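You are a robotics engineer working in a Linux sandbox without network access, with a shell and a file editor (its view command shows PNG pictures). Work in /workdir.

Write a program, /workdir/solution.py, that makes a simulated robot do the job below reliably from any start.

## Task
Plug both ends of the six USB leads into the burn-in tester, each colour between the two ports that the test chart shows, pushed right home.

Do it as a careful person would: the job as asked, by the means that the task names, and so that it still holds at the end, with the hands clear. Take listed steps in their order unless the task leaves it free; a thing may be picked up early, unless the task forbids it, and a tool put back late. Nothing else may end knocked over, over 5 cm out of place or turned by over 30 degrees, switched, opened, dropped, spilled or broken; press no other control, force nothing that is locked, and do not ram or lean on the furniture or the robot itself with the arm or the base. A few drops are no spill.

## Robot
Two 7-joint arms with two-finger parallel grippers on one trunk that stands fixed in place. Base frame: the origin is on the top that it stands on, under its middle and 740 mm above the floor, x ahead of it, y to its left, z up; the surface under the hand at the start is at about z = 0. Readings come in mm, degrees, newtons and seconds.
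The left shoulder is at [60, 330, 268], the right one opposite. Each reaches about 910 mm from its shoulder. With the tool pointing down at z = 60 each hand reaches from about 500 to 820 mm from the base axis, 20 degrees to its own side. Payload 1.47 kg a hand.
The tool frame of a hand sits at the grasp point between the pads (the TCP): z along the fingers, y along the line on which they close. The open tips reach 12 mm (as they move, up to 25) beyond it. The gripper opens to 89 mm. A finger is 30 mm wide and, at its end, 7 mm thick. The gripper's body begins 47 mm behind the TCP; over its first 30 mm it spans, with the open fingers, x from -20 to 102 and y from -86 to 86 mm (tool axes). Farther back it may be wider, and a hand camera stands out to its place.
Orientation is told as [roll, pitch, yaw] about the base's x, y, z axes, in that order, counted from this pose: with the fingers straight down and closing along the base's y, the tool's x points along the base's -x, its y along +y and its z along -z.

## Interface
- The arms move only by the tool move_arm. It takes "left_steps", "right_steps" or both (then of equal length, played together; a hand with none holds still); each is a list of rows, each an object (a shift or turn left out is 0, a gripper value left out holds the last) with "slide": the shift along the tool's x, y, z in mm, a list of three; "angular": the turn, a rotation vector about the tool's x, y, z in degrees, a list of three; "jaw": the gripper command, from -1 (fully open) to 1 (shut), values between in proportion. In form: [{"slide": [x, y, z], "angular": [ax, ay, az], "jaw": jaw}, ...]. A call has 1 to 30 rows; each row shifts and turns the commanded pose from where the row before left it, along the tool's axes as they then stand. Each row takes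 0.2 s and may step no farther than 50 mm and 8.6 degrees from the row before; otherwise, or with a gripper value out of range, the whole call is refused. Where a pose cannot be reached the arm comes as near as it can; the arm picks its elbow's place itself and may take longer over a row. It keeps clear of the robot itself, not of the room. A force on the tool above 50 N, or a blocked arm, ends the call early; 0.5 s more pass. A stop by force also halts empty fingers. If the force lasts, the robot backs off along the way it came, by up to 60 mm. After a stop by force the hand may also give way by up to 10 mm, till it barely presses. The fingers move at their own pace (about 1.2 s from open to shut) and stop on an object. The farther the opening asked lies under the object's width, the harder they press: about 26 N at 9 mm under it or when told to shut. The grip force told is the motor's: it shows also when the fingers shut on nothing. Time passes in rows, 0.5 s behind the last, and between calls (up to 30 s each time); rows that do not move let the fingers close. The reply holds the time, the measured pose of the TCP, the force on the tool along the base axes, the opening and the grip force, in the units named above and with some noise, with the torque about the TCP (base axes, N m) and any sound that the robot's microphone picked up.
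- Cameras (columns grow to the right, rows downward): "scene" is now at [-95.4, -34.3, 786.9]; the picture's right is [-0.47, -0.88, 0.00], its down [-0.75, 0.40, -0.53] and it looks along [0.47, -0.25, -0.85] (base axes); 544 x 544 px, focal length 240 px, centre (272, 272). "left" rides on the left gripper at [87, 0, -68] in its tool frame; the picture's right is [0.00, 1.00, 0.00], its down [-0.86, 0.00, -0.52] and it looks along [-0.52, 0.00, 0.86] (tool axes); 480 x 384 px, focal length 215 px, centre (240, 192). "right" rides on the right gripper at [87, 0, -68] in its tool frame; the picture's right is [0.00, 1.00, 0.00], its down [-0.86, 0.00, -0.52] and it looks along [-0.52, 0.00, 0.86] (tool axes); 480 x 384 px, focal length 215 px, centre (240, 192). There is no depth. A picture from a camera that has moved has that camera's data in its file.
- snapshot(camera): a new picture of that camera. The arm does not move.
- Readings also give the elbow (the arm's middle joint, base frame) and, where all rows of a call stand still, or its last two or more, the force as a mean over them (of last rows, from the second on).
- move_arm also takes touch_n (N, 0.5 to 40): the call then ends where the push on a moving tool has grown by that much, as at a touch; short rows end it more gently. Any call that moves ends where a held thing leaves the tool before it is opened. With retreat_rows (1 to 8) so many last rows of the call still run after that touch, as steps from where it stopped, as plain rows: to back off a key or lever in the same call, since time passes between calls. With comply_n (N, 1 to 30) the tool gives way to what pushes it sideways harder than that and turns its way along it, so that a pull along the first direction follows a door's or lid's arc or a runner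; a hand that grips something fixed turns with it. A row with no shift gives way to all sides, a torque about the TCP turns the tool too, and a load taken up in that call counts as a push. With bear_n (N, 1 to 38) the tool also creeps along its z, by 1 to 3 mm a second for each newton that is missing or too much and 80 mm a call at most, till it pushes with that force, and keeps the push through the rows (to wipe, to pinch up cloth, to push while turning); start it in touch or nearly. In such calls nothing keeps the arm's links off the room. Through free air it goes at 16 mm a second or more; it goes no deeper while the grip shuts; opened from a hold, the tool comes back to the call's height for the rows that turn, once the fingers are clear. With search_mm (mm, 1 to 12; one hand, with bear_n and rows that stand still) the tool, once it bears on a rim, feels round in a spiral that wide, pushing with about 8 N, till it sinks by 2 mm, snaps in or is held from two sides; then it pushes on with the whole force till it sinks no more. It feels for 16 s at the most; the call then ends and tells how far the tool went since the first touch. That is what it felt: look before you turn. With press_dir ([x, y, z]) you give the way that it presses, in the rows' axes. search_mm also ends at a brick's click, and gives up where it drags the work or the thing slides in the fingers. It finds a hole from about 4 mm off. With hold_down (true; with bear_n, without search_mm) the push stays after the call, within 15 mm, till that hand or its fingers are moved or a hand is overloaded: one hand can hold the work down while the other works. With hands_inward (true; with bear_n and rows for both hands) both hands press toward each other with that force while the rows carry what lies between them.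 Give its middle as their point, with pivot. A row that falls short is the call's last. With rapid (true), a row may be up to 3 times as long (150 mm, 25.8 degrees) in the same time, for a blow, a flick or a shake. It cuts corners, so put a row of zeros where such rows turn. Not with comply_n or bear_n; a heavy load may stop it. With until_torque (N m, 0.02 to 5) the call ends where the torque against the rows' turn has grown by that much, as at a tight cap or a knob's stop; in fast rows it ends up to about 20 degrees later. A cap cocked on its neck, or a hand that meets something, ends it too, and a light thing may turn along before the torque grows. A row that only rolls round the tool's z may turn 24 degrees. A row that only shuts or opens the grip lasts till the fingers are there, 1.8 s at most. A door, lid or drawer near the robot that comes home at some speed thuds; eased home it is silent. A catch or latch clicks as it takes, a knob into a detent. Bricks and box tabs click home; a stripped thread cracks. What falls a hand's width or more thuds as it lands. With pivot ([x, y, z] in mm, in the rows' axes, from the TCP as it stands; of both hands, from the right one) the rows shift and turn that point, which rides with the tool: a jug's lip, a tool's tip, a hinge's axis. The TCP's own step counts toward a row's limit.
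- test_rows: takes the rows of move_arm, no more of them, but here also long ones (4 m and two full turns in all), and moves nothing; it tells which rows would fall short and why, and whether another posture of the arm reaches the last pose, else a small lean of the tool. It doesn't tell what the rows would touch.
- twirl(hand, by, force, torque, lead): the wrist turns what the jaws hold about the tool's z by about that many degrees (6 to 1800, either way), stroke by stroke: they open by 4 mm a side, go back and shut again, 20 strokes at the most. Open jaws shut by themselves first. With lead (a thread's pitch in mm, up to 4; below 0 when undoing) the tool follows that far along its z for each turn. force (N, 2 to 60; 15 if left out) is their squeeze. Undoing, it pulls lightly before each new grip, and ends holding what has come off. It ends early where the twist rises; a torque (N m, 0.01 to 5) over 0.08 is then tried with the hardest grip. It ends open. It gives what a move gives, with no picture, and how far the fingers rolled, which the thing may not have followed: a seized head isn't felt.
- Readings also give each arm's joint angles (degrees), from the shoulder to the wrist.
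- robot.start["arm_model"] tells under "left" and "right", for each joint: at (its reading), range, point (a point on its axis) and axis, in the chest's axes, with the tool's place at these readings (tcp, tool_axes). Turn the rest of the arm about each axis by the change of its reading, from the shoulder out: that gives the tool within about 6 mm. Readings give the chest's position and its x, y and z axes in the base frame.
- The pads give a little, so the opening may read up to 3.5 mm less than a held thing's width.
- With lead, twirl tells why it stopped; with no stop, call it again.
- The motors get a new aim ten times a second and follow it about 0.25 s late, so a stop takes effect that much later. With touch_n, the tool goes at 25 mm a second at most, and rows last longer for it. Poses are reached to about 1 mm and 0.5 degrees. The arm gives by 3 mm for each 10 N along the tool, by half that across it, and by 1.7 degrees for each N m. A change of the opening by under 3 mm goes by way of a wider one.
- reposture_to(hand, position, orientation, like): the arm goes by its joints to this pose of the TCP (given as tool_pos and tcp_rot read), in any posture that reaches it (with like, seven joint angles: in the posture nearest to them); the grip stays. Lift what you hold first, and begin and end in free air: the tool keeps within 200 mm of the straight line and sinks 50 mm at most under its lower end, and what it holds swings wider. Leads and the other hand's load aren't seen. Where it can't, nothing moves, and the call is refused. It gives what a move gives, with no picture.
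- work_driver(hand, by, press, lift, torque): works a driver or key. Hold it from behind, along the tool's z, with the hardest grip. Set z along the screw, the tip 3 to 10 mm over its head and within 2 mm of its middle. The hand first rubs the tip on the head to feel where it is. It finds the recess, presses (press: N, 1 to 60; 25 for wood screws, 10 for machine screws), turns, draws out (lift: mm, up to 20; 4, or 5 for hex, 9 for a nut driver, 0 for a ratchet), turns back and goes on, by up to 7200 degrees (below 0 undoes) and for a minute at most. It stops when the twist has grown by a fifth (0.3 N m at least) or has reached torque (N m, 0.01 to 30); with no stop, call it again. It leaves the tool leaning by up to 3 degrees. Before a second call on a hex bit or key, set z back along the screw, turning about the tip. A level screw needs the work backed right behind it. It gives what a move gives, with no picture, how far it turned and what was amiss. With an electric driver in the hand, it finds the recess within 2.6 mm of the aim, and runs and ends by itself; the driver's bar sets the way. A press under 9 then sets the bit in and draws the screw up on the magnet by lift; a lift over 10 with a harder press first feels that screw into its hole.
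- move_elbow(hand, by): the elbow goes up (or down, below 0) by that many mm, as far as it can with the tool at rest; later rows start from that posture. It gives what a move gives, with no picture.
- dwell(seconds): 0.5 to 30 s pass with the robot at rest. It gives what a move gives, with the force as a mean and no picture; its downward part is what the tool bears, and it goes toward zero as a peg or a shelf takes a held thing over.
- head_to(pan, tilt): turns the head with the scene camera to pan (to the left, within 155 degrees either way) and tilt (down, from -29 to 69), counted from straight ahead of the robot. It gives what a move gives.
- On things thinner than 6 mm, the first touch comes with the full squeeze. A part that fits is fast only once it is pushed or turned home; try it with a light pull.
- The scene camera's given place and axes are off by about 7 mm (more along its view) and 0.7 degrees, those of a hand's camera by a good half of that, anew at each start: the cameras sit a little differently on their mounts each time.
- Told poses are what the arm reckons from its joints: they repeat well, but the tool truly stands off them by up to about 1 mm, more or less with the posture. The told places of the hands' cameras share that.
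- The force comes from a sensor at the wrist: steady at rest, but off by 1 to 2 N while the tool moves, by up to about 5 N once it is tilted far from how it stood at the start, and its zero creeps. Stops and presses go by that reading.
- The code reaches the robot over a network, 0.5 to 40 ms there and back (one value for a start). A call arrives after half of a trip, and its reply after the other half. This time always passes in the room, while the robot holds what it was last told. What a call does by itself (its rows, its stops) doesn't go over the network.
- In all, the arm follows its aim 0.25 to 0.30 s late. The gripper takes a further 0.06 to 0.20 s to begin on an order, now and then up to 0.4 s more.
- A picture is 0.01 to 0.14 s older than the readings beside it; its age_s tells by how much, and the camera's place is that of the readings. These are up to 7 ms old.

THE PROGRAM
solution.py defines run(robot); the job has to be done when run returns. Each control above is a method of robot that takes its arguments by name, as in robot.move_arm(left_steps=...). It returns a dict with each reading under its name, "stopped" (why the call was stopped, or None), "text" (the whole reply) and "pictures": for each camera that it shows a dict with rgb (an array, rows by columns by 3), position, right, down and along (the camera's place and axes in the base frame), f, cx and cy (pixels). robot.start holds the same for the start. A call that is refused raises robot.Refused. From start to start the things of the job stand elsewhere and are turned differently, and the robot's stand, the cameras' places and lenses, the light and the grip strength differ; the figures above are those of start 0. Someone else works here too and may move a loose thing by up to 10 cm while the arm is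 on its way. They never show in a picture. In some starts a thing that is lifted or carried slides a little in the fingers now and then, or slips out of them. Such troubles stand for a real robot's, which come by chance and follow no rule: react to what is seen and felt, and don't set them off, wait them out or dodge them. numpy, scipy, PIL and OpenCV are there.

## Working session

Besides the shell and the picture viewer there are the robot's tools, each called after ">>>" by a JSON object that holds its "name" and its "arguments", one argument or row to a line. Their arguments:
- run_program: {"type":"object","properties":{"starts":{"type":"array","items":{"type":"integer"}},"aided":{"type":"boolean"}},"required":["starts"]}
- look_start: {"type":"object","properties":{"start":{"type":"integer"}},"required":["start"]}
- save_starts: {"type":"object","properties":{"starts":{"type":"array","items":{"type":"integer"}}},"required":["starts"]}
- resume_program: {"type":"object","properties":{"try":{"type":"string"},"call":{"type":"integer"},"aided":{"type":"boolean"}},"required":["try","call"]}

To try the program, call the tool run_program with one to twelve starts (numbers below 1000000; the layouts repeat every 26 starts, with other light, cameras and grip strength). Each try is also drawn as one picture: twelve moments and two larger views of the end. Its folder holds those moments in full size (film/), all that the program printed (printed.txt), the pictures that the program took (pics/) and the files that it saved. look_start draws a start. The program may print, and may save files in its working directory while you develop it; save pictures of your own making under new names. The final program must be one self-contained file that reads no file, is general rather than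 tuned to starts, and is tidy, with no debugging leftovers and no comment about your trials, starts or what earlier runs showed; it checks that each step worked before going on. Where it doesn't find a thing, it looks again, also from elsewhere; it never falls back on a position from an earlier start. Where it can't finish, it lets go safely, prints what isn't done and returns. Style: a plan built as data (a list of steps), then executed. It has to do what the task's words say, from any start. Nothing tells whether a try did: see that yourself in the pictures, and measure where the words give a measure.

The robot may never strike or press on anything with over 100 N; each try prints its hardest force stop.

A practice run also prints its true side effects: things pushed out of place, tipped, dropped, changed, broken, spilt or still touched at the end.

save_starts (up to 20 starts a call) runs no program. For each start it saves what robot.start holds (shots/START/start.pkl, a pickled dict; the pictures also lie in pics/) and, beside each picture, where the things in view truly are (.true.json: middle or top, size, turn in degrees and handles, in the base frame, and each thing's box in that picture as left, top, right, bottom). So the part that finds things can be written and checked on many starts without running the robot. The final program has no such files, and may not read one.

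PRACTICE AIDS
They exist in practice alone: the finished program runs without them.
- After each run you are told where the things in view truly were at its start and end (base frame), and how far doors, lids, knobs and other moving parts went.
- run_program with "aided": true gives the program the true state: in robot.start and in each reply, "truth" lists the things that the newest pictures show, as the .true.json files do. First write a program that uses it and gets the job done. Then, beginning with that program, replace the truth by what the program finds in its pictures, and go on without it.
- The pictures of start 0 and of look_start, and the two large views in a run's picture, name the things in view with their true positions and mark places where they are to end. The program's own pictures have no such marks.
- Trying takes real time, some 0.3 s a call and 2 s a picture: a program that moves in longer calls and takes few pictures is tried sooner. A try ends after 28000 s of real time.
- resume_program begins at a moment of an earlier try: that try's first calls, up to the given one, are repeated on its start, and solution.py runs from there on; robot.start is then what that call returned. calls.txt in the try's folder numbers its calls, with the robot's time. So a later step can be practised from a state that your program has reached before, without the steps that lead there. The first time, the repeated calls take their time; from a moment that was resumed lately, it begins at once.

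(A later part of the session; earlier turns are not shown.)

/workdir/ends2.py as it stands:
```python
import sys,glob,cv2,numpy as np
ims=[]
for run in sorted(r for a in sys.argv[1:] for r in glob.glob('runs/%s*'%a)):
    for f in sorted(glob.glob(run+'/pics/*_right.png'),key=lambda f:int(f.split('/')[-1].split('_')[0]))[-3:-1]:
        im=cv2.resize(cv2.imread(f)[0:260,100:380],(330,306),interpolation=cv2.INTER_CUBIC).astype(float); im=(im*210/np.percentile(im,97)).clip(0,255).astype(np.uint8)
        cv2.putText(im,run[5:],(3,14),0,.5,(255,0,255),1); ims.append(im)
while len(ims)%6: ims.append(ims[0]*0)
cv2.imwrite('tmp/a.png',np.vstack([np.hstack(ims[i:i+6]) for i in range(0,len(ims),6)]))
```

View /workdir/runs/053_start419/film.png

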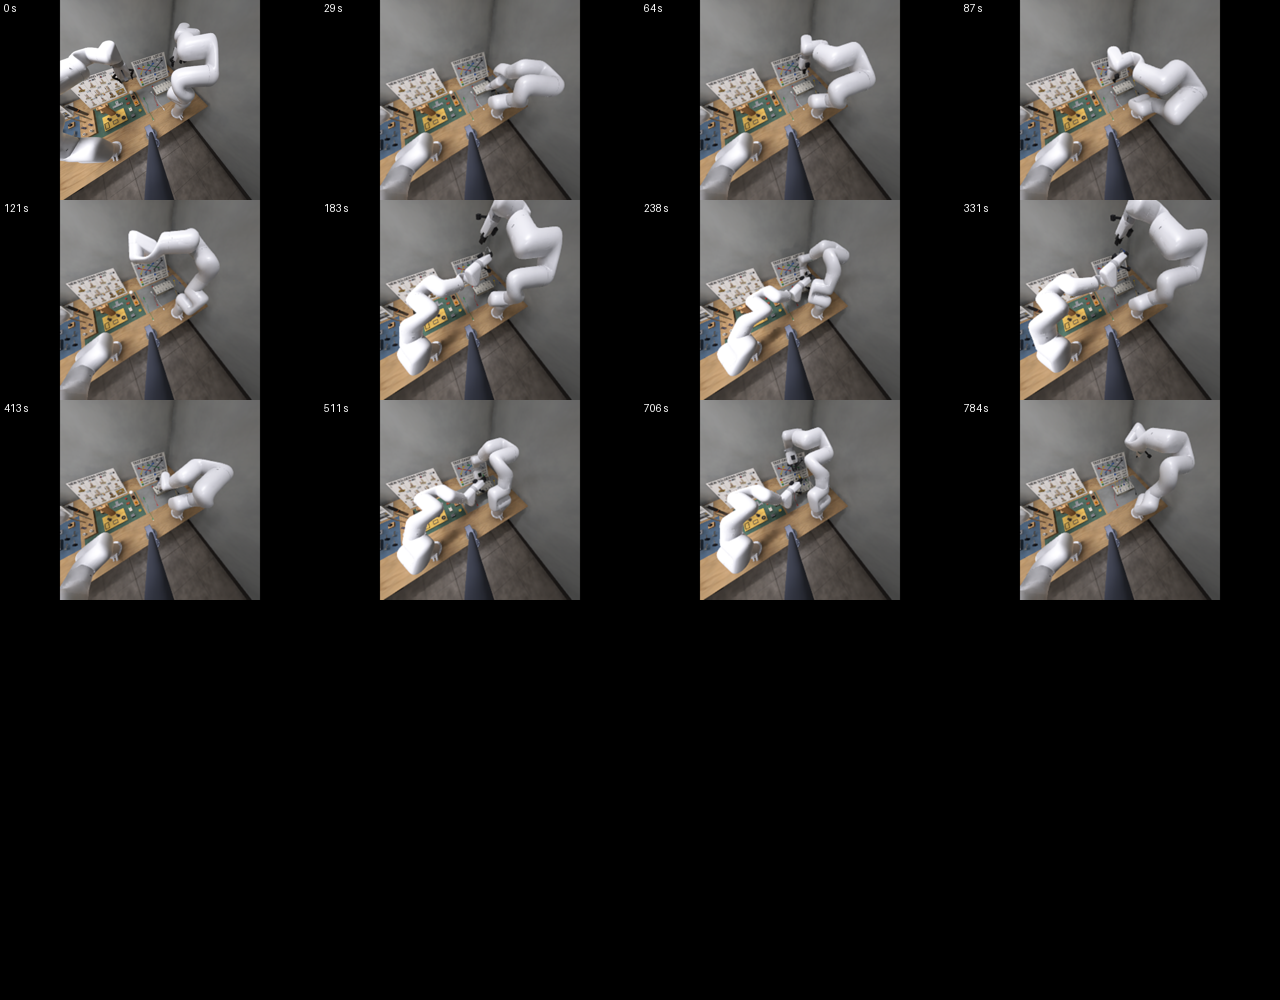

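View /workdir/runs/053_start435/film.png

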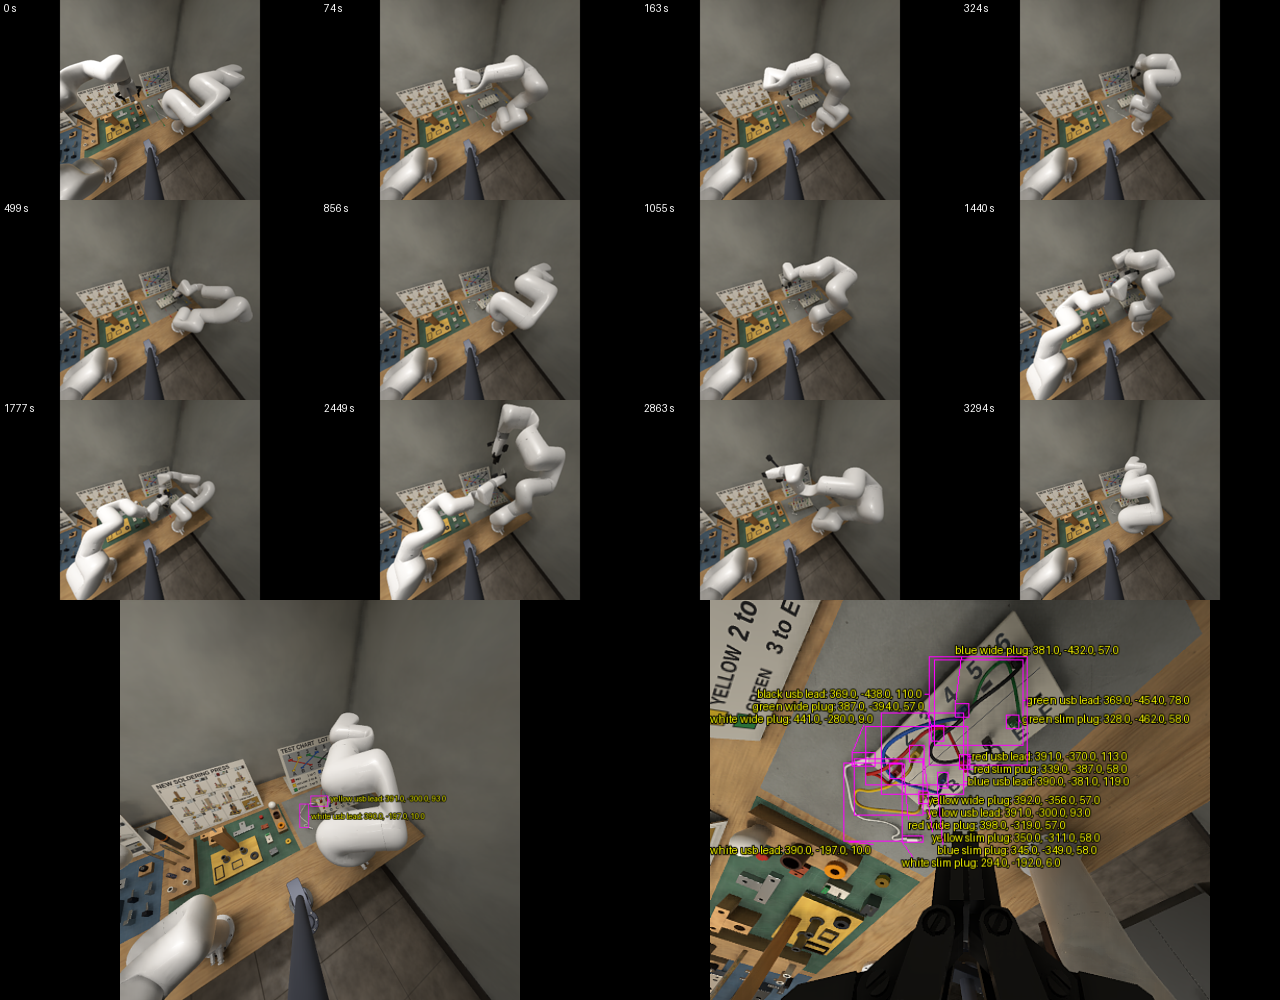

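```bash
cd /workdir && cat src/p8c_plugging.py
```

```text
# ---------------------------------------------------------------- plugging a lead in
# A lying plug cannot be gripped so that it could be pushed down into a port. So the left hand holds the lead up by
# its slim plug, and the right hand takes first the hanging wide plug and then the slim one from behind.

LOW_CORNER = np.array([-FINGER_HALF_WIDTH, 0.0, FINGER_REACH])    # of the fingers, in the tool frame
CARRY_HEIGHT = 480.0    # of the TCP, with a hanging lead clear of the plugged ones
LEEWAYS = (0, 55, -35)  # how much farther ahead the left hand stands in each attempt, if the right arm has found no room
AIMS = ((0, 0), (0, 0), (0, 4), (0, -4))    # off a port's middle, for each try at it


def rear_grip(angle, free):
    """The tool in a plug's frame, holding it from behind at an angle and leaving so much of the body's front free."""
    axes = hand_axes(0, 90 - angle)
    back = free + 2 * FINGER_HALF_WIDTH * np.sin(np.radians(angle))
    return Pose((-back, 0, np.interp(angle, (0, 20), (-13, -7))) - axes @ LOW_CORNER, axes)


def steep_grips(free):
    """Grips from behind, nearly in line with the plug, with the hand's camera on either side."""
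    for angle, camera_inward in ((15, 1), (5, 1), (-5, 1), (-15, 1), (5, 0), (-5, 0), (-15, 0), (-25, 1), (-25, 0)):
        yield Pose(R=turn(X, 180 * (angle < 0))) @ rear_grip(abs(angle), free) @ Pose(R=turn(Z, 180 * (camera_inward != (angle < 0))))


def port_pose(tester, kind, column):
    """The pose of a plug that sits home in a port, its z toward the tester's nearer side."""
    outward = np.sign(kind.row) * Y
    return tester @ Pose((PORT_COLUMNS[column], kind.row, 1.0), np.column_stack([-Z, np.cross(outward, -Z), outward]))


def squared(held, edgewise):
    """A plug's pose in the tool frame once the fingers have shut on it. They set right only a slight roll."""
    along = unit(held.R[:, 0] * (1, 0, 1))
    across = np.sign(held.R[1, 1]) * Y
    square = Pose(held.p * (1, 0, 1), np.column_stack([along, across, np.cross(along, across)]))
    roll = 90 if edgewise else np.degrees(np.arcsin(square.R[:, 2] @ held.R[:, 1]))
    return square @ Pose(R=turn(X, roll * (abs(roll) > 20)))


def plumbed(plug):
    """A wide plug's pose if it hung plumb, with its middle in the same place."""
    middle = Pose(-WIDE.body[0] / 2 * X)
    return Pose((plug @ middle).p, Rotation.align_vectors([-Z], [plug.R[:, 0]])[0].as_matrix() @ plug.R) @ middle.inverse()


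def way_to_port(port, grip, out):
    return [port.shifted(110 * Z + out * port.R[:, 2]) @ grip, port.shifted(35 * Z + out / 2 * port.R[:, 2]) @ grip]


def way_from_port(port, tool):
    clear = tool.shifted(-25 * tool.R[:, 2] + 10 * port.R[:, 2] + 10 * Z)
    return [clear, clear.shifted(150 * Z + 50 * port.R[:, 2] * (port.R[0, 2] > 0))]


def with_cable(balls, foot, length, radius):
    """An arm's balls, and more for a cable that runs straight up from a point."""
    centres = foot + np.outer(np.arange(0, length, radius), Z)
    return np.r_[centres, balls[0]], np.r_[np.full(len(centres), radius), balls[1]]


class Plugging:
    """The work on one lead."""

    def __init__(self, bench, colour):
        self.bench, self.arm, self.left, self.room, self.colour = bench, bench.arm, bench.left, bench.room, colour
        self.gripped = None    # the kind of plug that the right hand has shut on
        self.held = None       # that plug's pose in the tool frame
        self.span = None       # the fingers' opening on it
        self.handover = None   # how the left hand got the lead
        self.seated = set()    # the kinds of plug that are home
        self.wanted_gap = 0    # between the lead and the tester
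        self.picked_at = []    # where the hand has tried to pick the slim plug up
        self.attempt = 0       # of those with the lead in the left hand
        self.empty_grips = 0   # in a row, at a port that was thought to be filled
        self.leeway = 0
        self.setbacks = 0

    @property
    def in_right_hand(self):
        return self.gripped is not None and abs(self.arm.opening - self.span) < 2

    def port(self, kind, room=None):
        return port_pose((room or self.room).tester, kind, self.bench.columns[self.colour, kind])

    def port_place(self, kind):
        return PORT_COLUMNS[self.bench.columns[self.colour, kind]], kind.row

    def note_unplugged(self, *kinds):
        if len(self.seated) == 2:
            self.bench.loose.append(self.colour)
        for kind in kinds:
            self.seated.remove(kind)
            self.room.plugged.remove(self.port_place(kind))

    def note_setback(self, trouble):
        self.setbacks += 1
        self.attempt = (self.attempt + 1) % len(LEEWAYS) if self.left.holds else 0
        self.leeway = LEEWAYS[self.attempt] if isinstance(trouble, NoWay) else 0
        self.bench.stirred = set(self.bench.loose)
        if isinstance(trouble, Caught):
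            self.wanted_gap = 10.0

    # ------------------------------------------------------------ the ways of the two hands

    def high_station(self, room):
        """Where the left hand holds the slim plug while the wide one hangs free."""
        return self.left.station(self.port(WIDE, room).out(-10 * Z), 435, 55, (630, 850)).shifted(self.leeway * X)

    def low_station(self, room):
        """Where the left hand holds the slim plug while the wide one is in its port: never close by the right shoulder."""
        x, y, _ = self.port(WIDE, room).out(-50 * Z)
        return self.left.station(np.array([max(x, 265), y, 0]), 245, 55, (480, 900)).shifted(self.leeway * X)

    def high_room(self, room, plug=None):
        """The room with the lead hanging from the left hand."""
        station = self.high_station(room)
        return replace(room, other_arm=with_cable(self.left.shape(station), (plug or self.hanging(station)).p - 10 * Z, 160, 9))

    def low_room(self, room):
        """The room with the lead running from the wide port up to the left hand."""
        station = self.low_station(room)
        return replace(room, other_arm=with_cable(self.left.shape(station), self.hanging(station).p + 17 * Z, 230, 25))

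    @staticmethod
    def hanging(station):
        """Where the wide plug is to be expected under the left hand."""
        behind = heading(-station.R[:, 0])
        return Pose(station.p + turn(Z, behind) @ (54, 6, -211), turn(Z, behind + 15) @ turn(Y, 90))

    def pick_ways(self, plug, room):
        others = self.bench.other_discs(self.colour)
        for opening, grip in product((OPEN, 18.0), upright_grips(plug)):
            if finger_room(grip, opening, others) > 0 and (opening == OPEN or finger_room(grip, OPEN, others) <= 0):
                outward = np.clip(340 - norm((grip.p - self.arm.model.base)[:2]), 0, 100)
                lift = [grip.shifted(60 * Z), grip.shifted(220 * Z + outward * X)]
                yield Approach(lift[0], [([grip, *lift], room)], (grip, opening, lift))

    def give_ways(self):
        places = (self.port(WIDE).p, self.room.tester.p, *(np.array([x, self.bench.mat[1] + y, 0]) for x in (380, 300) for y in (0, 100)))
        for place, dip, twist in product(places, (30, 10), (0, 180)):
            station = self.left.station(place, 440, dip)
            grip = station @ Pose(R=turn(X, twist)) @ self.held.inverse()
            if grip.R[:, 2] @ station.R @ (0, 1, 1) < 0.1:
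                away = [grip.shifted(-40 * grip.R[:, 2] - back * station.R[:, 0] * (1, 1, 0)) for back in (0, 90)]
                room = replace(self.room, other_arm=self.left.shape(*self.left.way_in(station)))
                yield Approach(away[0], [([grip, *away], room)], (station, grip, away), CARRY_HEIGHT)

    def wide_way(self, room, plug, angle, asides):
        """The approach for taking the hanging plug to its port, after looks from so far to its sides."""
        high, low, port, grip = self.high_station(room), self.low_station(room), self.port(WIDE, room), rear_grip(angle, 2.5)
        looks = [plug @ Pose((0, y, 35)) @ grip for y in (*asides, 0)]
        down = [*way_to_port(port, grip, 40), port @ grip, *way_from_port(port, port @ grip)]
        return Approach(looks[0], [([*looks, plug @ grip], replace(room, other_arm=self.left.shape(high))),
                                   (down, replace(room, other_arm=self.left.shape(low)))], (plug, grip, looks), 200)

    def looking_ways(self, room, plug):
        for angle, aside in product((30, 24), (65, 45)):
            yield self.wide_way(room, plug, angle, (aside, -aside))

    def taking_ways(self, plug):
        """The approaches for gripping the hanging plug. The fingers can straighten it somewhat."""
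        plumb = plumbed(plug)
        parts = (0.9, 0.6) if plumb.gap(plug)[1] > 15 else (0.5,)
        for twist, part, angle in product((0, 180, 8, -8, 172, -172, 15, -15, 165, -165), parts, (30, 24, 38)):
            yield self.wide_way(self.room, plumb.part_way(plug, part) @ Pose(R=turn(X, twist)), angle, ())

    def back_ways(self, room):
        station, port = self.low_station(room), self.port(SLIM, room)
        for grip in steep_grips(7.5):
            down = [*way_to_port(port, grip, 18), port @ grip, *way_from_port(port, port @ grip)]
            yield Approach((station @ grip).shifted(30 * station.R[:, 2] + 40 * Z),
                           [([station @ grip], replace(room, other_arm=self.left.shape(*self.left.way_in(station)))),
                            (down, replace(room, other_arm=None))], grip, 370)

    def unplug_ways(self, room, kind):
        port, room = self.port(kind, room), replace(room, plugged=[place for place in room.plugged if place != self.port_place(kind)])
        for grip in [rear_grip(30, 4), rear_grip(24, 4), *steep_grips(6)]:
            way = [*way_from_port(port, port @ grip)[::-1], port @ grip]
            yield Approach(way[0], [(way, room), ([way[-1].shifted(250 * Z)], replace(room, other_arm=None))], way)

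    def laying_ways(self):
        """The approaches for laying the lead out on a lane of the mat, the clearest first, with the slim plug toward the robot."""
        trail, others, ways = (1 if self.gripped is SLIM else -1) * X, self.bench.other_discs(self.colour)[:, :3], []
        lanes = [self.bench.mat + y * Y + np.outer(np.arange(first, first + 201, 10), trail) for first in (-100, -60, -20) for y in range(-230, 231, 20)]
        lanes.sort(key=lambda lane: -min(self.room.distance(lane).min() / 2, cdist(lane, others).min(), 25))
        for lane, lean, facing in product(lanes, (0, -20), (0, 180)):
            tool = Pose(R=hand_axes(facing, lean))
            plug = tool @ self.held
            if plug.R[:, 0] @ trail < 0.3:
                lowest = min(lowest_point(self.gripped, plug.p, plug.R), tool.out([LOW_CORNER, LOW_CORNER * (-1, 1, 1)])[:, 2].min())
                ways.append([tool.shifted(lane[0] + along * trail + (up - lowest) * Z) for along, up in ((170, 310), (170, 220), (60, 140), (0, 4))])
        for way, margin in zip(ways, self.arm.model.reaches([way[-1] for way in ways], self.room, OPEN)):
            if margin > 3:
                yield Approach(way[0], [([*way, way[-1].shifted(90 * Z)], self.room)], way, CARRY_HEIGHT)

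    def ports_in_reach(self, room):
        """Whether the arm can plug the lead in or, with one end in already, get that out again."""
        if self.seated:
            return self.arm.could_enter(self.unplug_ways(room, *self.seated), room, least=2.5)
        return (self.arm.could_enter(self.back_ways(room), self.low_room(room))
                and self.arm.could_enter(self.looking_ways(room, self.hanging(self.high_station(room))), self.high_room(room)))

    def gap_to(self, tester):
        return np.inf if self.seated else self.bench.lead(self.colour).gap_to(tester)

    def tester_places(self):
        """Poses of the tester that leave the lead uncovered and stand on no plug, the best first."""
        bench, tester, bare, found = self.bench, self.room.tester, replace(self.room, tester=None), []
        rim = grid(np.linspace(-120, 120, 9), (-60, 60), -25).reshape(-1, 3)
        for along, ahead in product(range(-330, 331, 15), range(-45, 106, 15)):
            place = tester.shifted(along * tester.R[:, 0] * (1, 1, 0) + ahead * X)
            clear = min(bare.distance(place.out(rim)).min(), norm(place.out(rim) - self.arm.model.base).min() - 70)
            gaps = np.array([self.gap_to(place), plug_gap(bench, place)])
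            if clear > 20 and (gaps > np.array([self.wanted_gap + 15, 28]) - 12 * (self.setbacks > 3)).all():
                covered, lifted = sum(other.gap_to(place) < 10 for other in bench.leads.values()), passes_plugs(bench, place)
                if not lifted or self.setbacks > 1:
                    cramped = np.maximum(45 - gaps, 0).sum() + max(290 - place.p[0], 0)
                    found.append((np.hypot(along, 1.5 * ahead) + 2 * cramped + 50 * covered + 400 * lifted, place))
        return [place for _, place in sorted(found, key=lambda pair: pair[0])]

    def tester_goal(self):
        """Where to take the tester next: to a good place, or else a part of the way there."""
        tester, places, serves = self.room.tester, [], cache(lambda place: self.ports_in_reach(replace(self.room, tester=place)))
        for place in self.tester_places():
            if all(norm(place.p - other.p) > 20 for other in (tester, *places)):
                places.append(place)
        for (part, least), place in product(((1, 6), (1, 2.5), (0.5, 2.5), (0.25, 2.5))[:2 + self.setbacks], places):
            goal = tester.part_way(place, part)
            if serves(place) and self.arm.could_enter(slide_ways(self.bench, goal), self.room, 0, least):
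                return goal
        raise NoWay("there is no place for the tester")

    # ------------------------------------------------------------ the steps

    def make_way(self):
        """Moves the tester if it stands on the lead, or where the arm cannot serve the lead's ports."""
        for _ in range(4):
            if not self.seated:
                self.bench.lead(self.colour)
            if self.gap_to(self.room.tester) > self.wanted_gap and self.ports_in_reach(self.room):
                return
            move_tester(self.bench, self.tester_goal())
        raise Trouble("the tester is still in the way")

    def bring_within_reach(self):
        failed = []
        for _ in range(6):
            lead = self.bench.lead(self.colour)
            tries = sum(norm(place - lead.path[0]) < 15 for place in self.picked_at)
            if tries < 2 and self.arm.could_enter(self.pick_ways(lead.plug(SLIM), self.room), self.room):
                return
            failed.append(lead.path[0])
            self.picked_at = []
            drag(self.bench, self.colour, failed)
        raise Trouble("the slim plug stays out of reach")

    def shut_on(self, kind, plug, any_roll=False):
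        opening, (_, width, thickness) = self.arm.grip(0), kind.body
        if not (thickness - 0.8 if any_roll else width - 2) < opening < width + 2.5:
            raise Trouble(f"the fingers missed the {kind.name} plug")
        self.gripped, self.span, self.held = kind, opening, squared(self.arm.pose.inverse() @ plug, opening < thickness + 2)

    def check_hold(self):
        if not self.in_right_hand:
            raise Trouble(f"the {self.gripped.name} plug slipped out")

    def release(self, opening):
        self.arm.grip(opening)
        self.gripped = None

    def pick_up(self):
        bench, arm, lead = self.bench, self.arm, self.bench.lead(self.colour)
        arm.grip(OPEN)
        plug = bench.locate_slim(self.colour)
        self.picked_at.append(lead.path[0])
        grip, opening, lift = arm.enter(self.pick_ways(plug, self.room))
        arm.grip(opening)
        set_down_fingers(arm, grip)
        self.shut_on(SLIM, plug, any_roll=True)
        if arm.move(*lift, mm=10, touch=6):
            arm.move(grip.shifted(3 * Z), mm=15)
            self.release(OPEN)
            raise Caught("the lead is caught")
        del bench.leads[self.colour]
        bench.stirred |= {colour for colour, other in bench.leads.items() if cdist(lead.path, other.path).min() < 25}

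    def give_to_left(self):
        arm, left = self.arm, self.left
        arm.rise(CARRY_HEIGHT)
        station, grip, away = self.handover = arm.enter(self.give_ways())
        arm.move(grip, settle=1)
        self.check_hold()
        left.come(station)
        left.grip(0)
        if not left.holds:
            raise Trouble("the left hand missed the slim plug")
        self.release(28)
        arm.move(*away)

    def find_wide(self, expected):
        """The hanging plug's pose, from looks at where it is expected."""
        arm, views = self.arm, []
        for pose in arm.enter(self.looking_ways(self.room, expected))[2]:
            arm.move(pose, settle=2)
            views.append(arm.look())
        plug, merit = self.bench.locate_hanging(self.colour, views, expected)
        NOTE(self.colour, 'hang', round(merit, 2), ERR(self.colour, WIDE, plug), expected.into(plug.p).round(), round(expected.gap(plug)[1]))
        if merit < 0.22 - 0.03 * self.attempt:
            raise Trouble("the hanging plug is not to be seen")
        self.bench.track_tester(views, 8)
        self.room.other_arm = self.high_room(self.room, plumbed(plug)).other_arm
        return plug

    def take_wide(self):
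        arm, left, station = self.arm, self.left, self.high_station(self.room)
        arm.keep_clear(left.shape(left.aim, station))
        left.move(station)
        self.room.other_arm = self.high_room(self.room).other_arm
        expected = self.hanging(station)
        plug = self.find_wide(expected)
        if expected.gap(plug)[0] > 18:    # so far off, it may have been partly behind a finger
            with suppress(NoWay):
                plug = self.find_wide(Pose(plumbed(plug).p, expected.R))
        plug, grip, _ = arm.enter(self.taking_ways(plug))
        NOTE(self.colour, 'take', round(plumbed(plug).gap(plug)[1]), round(np.degrees(np.arcsin(grip.R[0, 0]))))
        arm.move(plug @ grip, mm=10, settle=2)
        self.shut_on(WIDE, plug)

    def bring_wide_down(self):
        station = self.low_station(self.room)
        self.left.move_with_right(station, way_to_port(self.port(WIDE), self.held.inverse(), 40))
        self.room.other_arm = self.left.shape(station)

    def take_slim(self):
        arm, left, station = self.arm, self.left, self.low_station(self.room)
        if left.aim.gap(station)[0] > 20:
            arm.keep_clear(left.shape(left.aim, station))
        left.move(station)
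        self.room.other_arm = self.low_room(self.room).other_arm
        arm.grip(OPEN)
        grip = arm.enter(self.back_ways(self.room))
        arm.move(station @ grip, mm=10, settle=2)
        self.shut_on(SLIM, station)
        left.park()
        arm.move(*way_to_port(self.port(SLIM), self.held.inverse(), 18), mm=15, degrees=6)

    def grip_higher(self, kind):
        """Lets a plug straighten in its port, where it may have wedged short of home, and grips it anew."""
        plug = self.arm.pose @ self.held
        self.arm.grip(kind.body[1] + 6)
        self.arm.aim = self.arm.pose
        self.arm.shift(1.5 * Z)
        self.shut_on(kind, plug)

    def depth(self):
        """How far the held plug is in its port, if it has kept its place in the fingers."""
        return self.gripped.shell[0] - self.room.tester.into((self.arm.pose @ self.held).p)[2]

    def work_wide_in(self, unloaded):
        """Seeks the port lightly, since a harder push on its rim would drag the tester about."""
        arm, rim = self.arm, min(self.depth(), 2)
        if arm.press(-Z, 3.5 + max(unloaded[2], 0), rows=3, search_mm=5) or self.depth() > rim + 2.5:
            arm.press(-Z, 22)
        if "snap" in arm.heard or self.depth() > WIDE.shell[0] - 3.5:
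            arm.relax(unloaded)
            self.grip_higher(WIDE)
            arm.press(-Z, 25)

    def work_slim_in(self):
        arm = self.arm
        entered = self.depth() > 2.5 or arm.press(-Z, 12, rows=3, search_mm=5)
        if entered and "snap" not in arm.heard:
            arm.press(-Z, 22)
        if "snap" in arm.heard:
            arm.press(-Z, 18, rows=3)

    def push_home(self, kind):
        """A plug counts as home only once it has been heard to snap in."""
        arm, length = self.arm, kind.shell[0]

        def above(height, aside):
            return self.port(kind) @ Pose((-height, *aside)) @ self.held.inverse()

        for aside in AIMS[:2] if self.left.holds else AIMS:
            arm.move(above(length + 4, aside), mm=12, settle=3)
            if self.bench.track_tester([arm.look()], 1.5):
                arm.move(above(length + 4, aside), mm=12, settle=3)
            self.check_hold()
            unloaded, arm.heard = arm.force, ""
            NOTE(self.colour, 'held', ERR(self.colour, kind, arm.pose @ self.held))
            arm.move(above(length - 6, aside), mm=2, touch=4)
            first = self.depth()
            if kind is WIDE:
                self.work_wide_in(unloaded)
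            else:
                self.work_slim_in()
            NOTE(self.colour, kind.name, '%.1f %.1f' % (first, self.depth()), [arm.heard], self.port(kind).into((arm.pose @ self.held).p)[1:])
            slipped = self.depth() > length + 4
            arm.relax(unloaded)
            if "snap" in arm.heard:
                break
            arm.shift(max(self.depth() + 4, 2) * Z, mm=5)
            if slipped:
                raise Trouble(f"the {kind.name} plug turned in the fingers")
        else:
            raise Trouble(f"the {kind.name} plug does not go in")
        self.seated.add(kind)
        self.room.plugged.append(self.port_place(kind))
        if len(self.seated) == 2:
            self.bench.loose.remove(self.colour)
        self.release(kind.body[1] + 9)
        arm.aim = arm.pose
        arm.move(*way_from_port(self.port(kind), arm.aim), mm=20, settle=2)
        arm.aim = arm.pose

    # ------------------------------------------------------------ the steps after a mishap

    def back_out(self):
        self.gripped = None
        self.arm.back_out()

    def take_back(self):
        """Undoes the handover."""
        arm, left, (station, grip, away) = self.arm, self.left, self.handover
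        arm.keep_clear(left.shape(left.aim, station))
        left.move(station)
        self.room.other_arm = left.shape(station)
        arm.go(away[1], ([away[0], grip], replace(self.room, other_arm=left.shape(*left.way_in(station)))), height=370)
        arm.move(away[0], grip, mm=15, settle=2)
        self.shut_on(SLIM, station, any_roll=True)

    def unplug(self, kind):
        arm = self.arm
        arm.grip(kind.body[1] + 9)
        if arm.move(*arm.enter(self.unplug_ways(self.room, kind)), mm=10, touch=6):
            raise Trouble("the hand met something on its way to the plug")
        self.empty_grips = self.empty_grips + 1 if arm.grip(0) < kind.body[2] - 1 else 0
        if self.empty_grips > 1:
            self.note_unplugged(kind)
        self.shut_on(kind, self.port(kind))
        self.note_unplugged(kind)
        arm.shift(22 * Z, mm=2)
        if self.left.holds:
            self.left.move_with_right(self.left.aim.shifted(175 * Z), [arm.aim.shifted(140 * Z)])
            self.room.other_arm = self.left.shape(self.left.aim)
        elif arm.shift(230 * Z, mm=10, touch=7):
            arm.balked.append(arm.entry)
            self.push_home(kind)
            raise Trouble("the lead is caught among the others")

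    def lay_down(self):
        arm = self.arm
        arm.rise(CARRY_HEIGHT)
        *way, last = arm.enter(self.laying_ways())
        arm.move(*way, last.shifted(25 * Z), mm=15)
        arm.move(last, mm=5, touch=4)
        self.release(OPEN + 6)
        arm.shift(90 * Z, mm=20)

    def lay_down_with_left(self):
        left = self.left
        spots = (self.bench.mat + grid((-80, 0, 80), (0, 70, 140), 18)).reshape(-1, 3)
        merits = np.minimum(self.room.distance(spots), 720 - norm(spots - left.model.base))
        spot = Pose(spots[np.argmax(merits)] + FINGER_REACH * Z, hand_axes(0)) @ left.GRIP.inverse()
        self.arm.rise(FREE_HEIGHT)
        left.draw_in(0)
        self.arm.keep_clear(left.shape(*left.way_down(spot)))
        left.come_down(spot)
        left.grip(24)
```

```bash
cd /workdir && cat src/p9_plan.py src/p8b_drag.py
```

```text
# ---------------------------------------------------------------- the plan

MOST_SETBACKS = 12   # with one lead
MOST_MISHAPS = 36    # in all


@dataclass
class Step:
    text: str
    action: object
    arguments: tuple = ()
    work: Plugging = None    # the work that it is part of


def steps_of(work, *steps):
    return [Step(f"{work.colour} lead: {text}", *rest, work=work) for text, *rest in steps]


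def survey_steps(bench):
    return [Step("move the left arm aside", bench.left.get_ready),
            Step("find the tester", bench.find_tester),
            Step("measure the tester", bench.calibrate),
            Step("read the chart", bench.read_chart),
            Step("find the leads", bench.survey_leads)]


def fetch_steps(work):
    return steps_of(work, ("get the tester out of the way", work.make_way),
                    ("bring the slim plug within reach", work.bring_within_reach),
                    ("pick it up", work.pick_up),
                    ("give it to the left hand", work.give_to_left))


def wide_steps(work):
    return steps_of(work, ("take the hanging wide plug", work.take_wide),
                    ("bring the wide plug down", work.bring_wide_down),
                    ("push the wide plug home", work.push_home, (WIDE,)))


def slim_steps(work):
    return steps_of(work, ("take the slim plug back", work.take_slim),
                    ("push the slim plug home", work.push_home, (SLIM,)))


def recovery_steps(work):
    """After a mishap: the steps that finish a lead which the left hand still holds, or else get it back on the bench."""
    left, hopeful = work.left, work.setbacks < MOST_SETBACKS
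    draw_off, park, measure, reach, unplug, take_back, lay_down, let_go = steps_of(
        work, ("draw the right hand off", work.back_out),
        ("move the left arm aside", left.park),
        ("measure the tester", work.bench.check_tester),
        ("bring the tester within reach", work.make_way),
        ("unplug it", work.unplug, tuple(work.seated)),
        ("take it from the left hand", work.take_back),
        ("lay it down", work.lay_down),
        ("let go of it", work.lay_down_with_left))
    if left.holds and hopeful and work.attempt:
        return [draw_off, *([] if work.seated else wide_steps(work)), *slim_steps(work)]
    if left.holds and hopeful:
        return [draw_off, *([unplug, draw_off] if work.seated else []), take_back, park, lay_down, measure]
    if left.holds and not work.seated:
        return [draw_off, let_go, park, measure]
    if hopeful and len(work.seated) == 1:
        return [draw_off, park, measure, reach, unplug, lay_down, measure]
    if work.in_right_hand and not work.seated:
        return [park, lay_down, measure]
    return [draw_off, park, measure]


def urgent_leads(bench):
    """With a lead under each half, the tester rolls off at a push. Gives one of these leads and those in the way of freeing it."""
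    tester = bench.room.tester
    under = {colour: tester.into(lead.path.mean(0))[0] for colour, lead in bench.leads.items() if lead.gap_to(tester) < 0}
    if not under or min(under.values()) * max(under.values()) > 0:
        return set()
    beside = tester @ Pose((max(under.values()) - 165) * X)
    return {max(under, key=under.get)} | {colour for colour, lead in bench.leads.items() if colour not in under and lead.gap_to(beside) < 20}


def lead_order(bench, works):
    """The loose leads: the uncovered, the upper and the urgent ones first, and from the tester outward."""
    waiting, order, urgent = [colour for colour in bench.loose if works[colour].setbacks < MOST_SETBACKS], [], urgent_leads(bench)

    def rank(colour):
        lead = bench.leads.get(colour)
        if lead is None:
            return works[colour].setbacks // 2, 2
        others = [bench.leads[other] for other in waiting if other != colour and other in bench.leads]
        hemmed_in = any(finger_room(upright_grips(lead.plug(SLIM))[0], 18, other.discs()) <= 0 for other in others)
        gap, along = lead.gap_to(bench.room.tester), bench.room.tester.into(lead.path.mean(0))[0]
        covered, buried = gap <= works[colour].wanted_gap, sum(lead.lies_under(other) for other in others) + 1.5 * hemmed_in
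        return works[colour].setbacks // 2, covered and colour not in urgent, buried, colour not in urgent, covered, -along if covered else gap

    while waiting:
        order.append(min(waiting, key=rank))
        waiting.remove(order[-1])
    return order


def check_ports(bench, works):
    """Looks whether the ports that should be filled are so."""
    views = bench.check_tester()
    empty = [tuple(place[:2]) for view in views for place in match_marks(view, bench.room.tester, 2)[0]]
    NOTE('empty', [place for place in empty if abs(place[1]) < 30])
    for work in works.values():
        missing = {kind for kind in work.seated if empty.count(work.port_place(kind)) > len(views) / 2}
        if missing:
            work.note_unplugged(*missing)
            raise Unplugged(work)


def job_steps(bench, works):
    steps = []
    for colour in lead_order(bench, works):
        steps += fetch_steps(works[colour]) + wide_steps(works[colour]) + slim_steps(works[colour])
    return steps + [Step("put the tester back", put_tester_back, (bench,)), Step("check the ports", check_ports, (bench, works))]


def execute(plan, robot):
    """Does the steps, taking each off the plan. Gives the one that could not be done and the reason, or None."""
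    while plan:
        step = plan[0]
        TAG[0] = step.text
        try:
            step.action(*step.arguments)
        except (Trouble, robot.Refused, ValueError) as trouble:    # the last comes from a fit with too little to go on
            print(f"{step.text}: {trouble}"[:130], robot.n)
            return step, trouble
        del plan[0]
    return None


def run(robot):
    robot = Spy(robot)
    bench = Bench(robot)
    works = {colour: Plugging(bench, colour) for colour in COLOURS}
    survey, recovery = survey_steps(bench), []
    if all(execute(survey, robot) for _ in range(3)):
        print("Not done: no lead is plugged in.")
        return
    for _ in range(MOST_MISHAPS):
        mishap = execute(recovery, robot) or execute(job_steps(bench, works), robot)
        if mishap is None:
            break
        step, trouble = mishap
        work = trouble.work if isinstance(trouble, Unplugged) else step.work
        if work:
            work.note_setback(trouble)
        recovery = recovery_steps(work) if work else [Step("measure the tester", bench.check_tester)]
    for colour in bench.loose:
        print(f"Not done: the {colour} lead is not plugged in at both ends.")
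    if bench.home.gap(bench.room.tester)[0] > 40:
        print("Not done: the tester is not back in its place.")
# ---------------------------------------------------------------- drawing a lead within reach

def finger_room(grip, opening, discs):
    """How far some discs stay from the ground that the fingers sweep as they shut."""
    tips = Pose(grip.out(FINGER_REACH * Z), turn(Z, heading(grip.R[:, 1]) + 90))
    half = np.array([FINGER_HALF_WIDTH, opening / 2 + 7])
    return (box_distance(tips.into(discs[:, :3])[:, :2], -half, half) - discs[:, 3]).min()


def upright_grips(plug):
    """The two upright grips on the rear of a lying slim plug, which leave its front to the left hand."""
    flat = Pose(plug.out(-15 * X), turn(Z, heading(plug.R[:, 0])))
    return [flat @ Pose((-9, 0, 23), hand_axes(facing)) for facing in (180, 0)]


def set_down_fingers(arm, grip):
    """Lowers the fingers till their tips are just clear of the bench."""
    arm.move(grip.shifted(16 * Z), mm=20, settle=2)
    if arm.move(grip.shifted(-2.5 * Z), mm=3, touch=3):
        arm.shift(1.5 * Z)
    else:
        arm.move(grip.shifted(-1 * Z))


def pinches(bench, colour):
    """The grips in which the arm can pinch a lead on the bench: (awkwardness, point of the path, pose, opening), the best first."""
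    path, others, found = bench.leads[colour].path, bench.other_discs(colour), []
    for index in (1, *range(8, LEAD_POINTS - 8, 3), LEAD_POINTS - 2):
        along = unit(path[min(index + 3, LEAD_POINTS - 1)] - path[max(index - 3, 0)])
        opening, rolls = (15.0, (0, 6, -6)) if 1 < index < LEAD_POINTS - 2 else (20.0 if index == 1 else 24.0, (0, 7, -7, 13, -13))
        for flip, lean, roll in product((0, 180), (0, -25, 25), rolls):
            axes = turn(along, roll) @ hand_axes(heading(along) + flip, lean)
            tip = path[index] * (1, 1, 0) + (opening / 2 + 7) * abs(np.sin(np.radians(roll))) * Z
            grip = Pose(tip - axes @ (-np.sign(lean) * FINGER_HALF_WIDTH, 0, FINGER_REACH), axes)
            if finger_room(grip, opening, others) > 1:
                found.append((2.5 * index + 2 * abs(lean) + 0.6 * roll ** 2, index, grip, opening))
    margins = bench.arm.model.reaches([grip for _, _, grip, _ in found], bench.room, 18)
    found = [(cost + 3 * max(10 - margin, 0), *rest) for (cost, *rest), margin in zip(found, margins) if margin > 0]
    return sorted(found, key=lambda pinch: pinch[0])


def remoteness(bench, colour, failed):
    """A function that tells how far a place of the slim plug is from those where it can be picked up (below 0: among them)."""
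    step, others, axes = 25.0, bench.other_discs(colour), bench.leads[colour].plug(SLIM).R
    points = bench.mat + grid(np.arange(-250, 126, step), np.arange(-275, 276, step), 3.0)
    good = (norm(points - bench.arm.model.base) > 205) & (norm(points[:, :, None] - failed).min(2) > 35)
    grips = [grip for point in points[good] for angle in (-20, 20) for grip in upright_grips(Pose(point, axes @ turn(Z, angle)) @ Pose(11 * X))]
    fits = (bench.arm.model.reaches(grips, bench.room, OPEN) > 4) & [finger_room(grip, OPEN, others) > 4 for grip in grips]
    good[good] = fits.reshape(-1, 2, 2).any(2).all(1)
    good = np.pad(good, 6)
    field = step * (ndimage.distance_transform_edt(~good) - np.minimum(ndimage.distance_transform_edt(good), 1.5) + good - 0.5)
    return lambda place: ndimage.map_coordinates(field, (place - points[0, 0])[1::-1, None] / step + 6, order=1, mode="nearest")[0]


def drag_plans(bench, lead, pinch, remote, farthest):
    """The cheapest ways of drawing a lead from one pinch: (cost, grip, shift, opening, the lead afterwards)."""
    (awkwardness, index, grip, opening), room, plans = pinch, bench.room, []
    for shift in grid(*[np.arange(-200, 201, 20.0)] * 2).reshape(-1, 3):
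        if 15 < norm(shift) < farthest:
            after = lead.dragged(index, shift)
            gaps = np.minimum.reduce([room.distance(after.path), norm(after.path - bench.arm.model.base) - 65, after.path[:, 0] - 20])
            crowding = np.maximum(20 - gaps[[0, -1]], 0).sum() + max(6 - gaps.min(), 0)
            plans.append((awkwardness + 0.6 * norm(shift) + 5 * remote(after.path[0]) + 2.5 * crowding, grip, shift, opening, after))
    plans = [plan for plan in sorted(plans, key=lambda plan: plan[0])[:120]
             if all(room.takes_hand(grip.shifted(part * plan[2]), opening) for part in (1, 0.25, 0.5, 0.75))][:40]
    margins = bench.arm.model.reaches([grip.shifted(plan[2]) for plan in plans], room, OPEN)
    return [plan for plan, margin in zip(plans, margins) if margin > 2][:3]


def drag_ways(bench, colour, failed):
    """The approaches for drawing a lead so that its slim plug can be picked up: in one go, or else a part of the way."""
    remote, possible = remoteness(bench, colour, failed), pinches(bench, colour)
    for count, spacing, farthest in ((10, 6, 210), (36, 1, 110)):
        tried = []
        for pinch in possible:
            if not any(abs(pinch[1] - index) < spacing and pinch[2].gap(grip)[1] < 20 for _, index, grip, _ in tried):
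                tried.append(pinch)
        plans = [plan for pinch in tried[:count] for plan in drag_plans(bench, bench.leads[colour], pinch, remote, farthest)]
        for _, grip, shift, opening, after in sorted(plans, key=lambda plan: plan[0]):
            yield Approach(grip.shifted(70 * Z), [([grip, grip.shifted(shift), grip.shifted(shift + 90 * Z)], bench.room)], (grip, shift, opening, after))


def drag(bench, colour, failed):
    """Draws a lead away from some places at which its slim plug could not be picked up."""
    arm = bench.arm
    arm.grip(18)
    grip, shift, opening, after = arm.enter(drag_ways(bench, colour, failed))
    bench.stirred = set(bench.loose)
    arm.grip(opening)
    set_down_fingers(arm, grip)
    arm.grip(opening - 7)
    arm.shift(-3 * Z, mm=1, touch=1.5)    # tilted fingers come clear of the bench as they close
    arm.grip(0)
    NOTE(colour, 'drag', arm.opening, grip.p.round(), grip.R[:, 2], shift, '->', after.path[0].round(), 'call', arm.robot.n)
    low, unloaded = arm.aim, arm.force
    touched = arm.move(low.shifted(10 * Z), low.shifted(shift + 10 * Z), low.shifted(shift + 2 * Z), mm=8, touch=6)
    caught = touched and (unloaded - arm.force) @ unit(shift) > 2
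    arm.grip(opening + 4)
    arm.shift(90 * Z)
    bench.leads[colour] = after
    if caught:
        raise Caught("the lead is caught")
```

```bash
cd /workdir && python ends2.py 053 && cp tmp/a.png tmp/ends053.png && python - <<'P'
import cv2,glob,numpy as np
fs=sorted(glob.glob('runs/053_start419/pics/*_right.png'),key=lambda f:int(f.split('/')[-1].split('_')[0]))
print(len(fs),[f.split('/')[-1][:3] for f in fs])
ims=[]
for f in fs[-9:]:
    im=cv2.resize(cv2.imread(f),None,fx=1.25,fy=1.25,interpolation=cv2.INTER_CUBIC); cv2.putText(im,f.split('/')[-1],(3,14),0,.5,(255,0,255),1); ims.append(im)
cv2.imwrite('tmp/b.png',np.vstack([np.hstack(ims[i:i+3]) for i in range(0,9,3)]))
P
```

```text
57 ['000', '010', '012', '021', '030', '032', '035', '037', '040', '054', '061', '064', '066', '073', '076', '078', '090', '092', '095', '134', '136', '139', '146', '180', '193', '195', '197', '227', '229', '231', '238', '266', '279', '281', '283', '327', '329', '331', '338', '369', '381', '383', '385', '426', '428', '430', '437', '468', '478', '480', '482', '489', '491', '493', '496', '498', '500']
```

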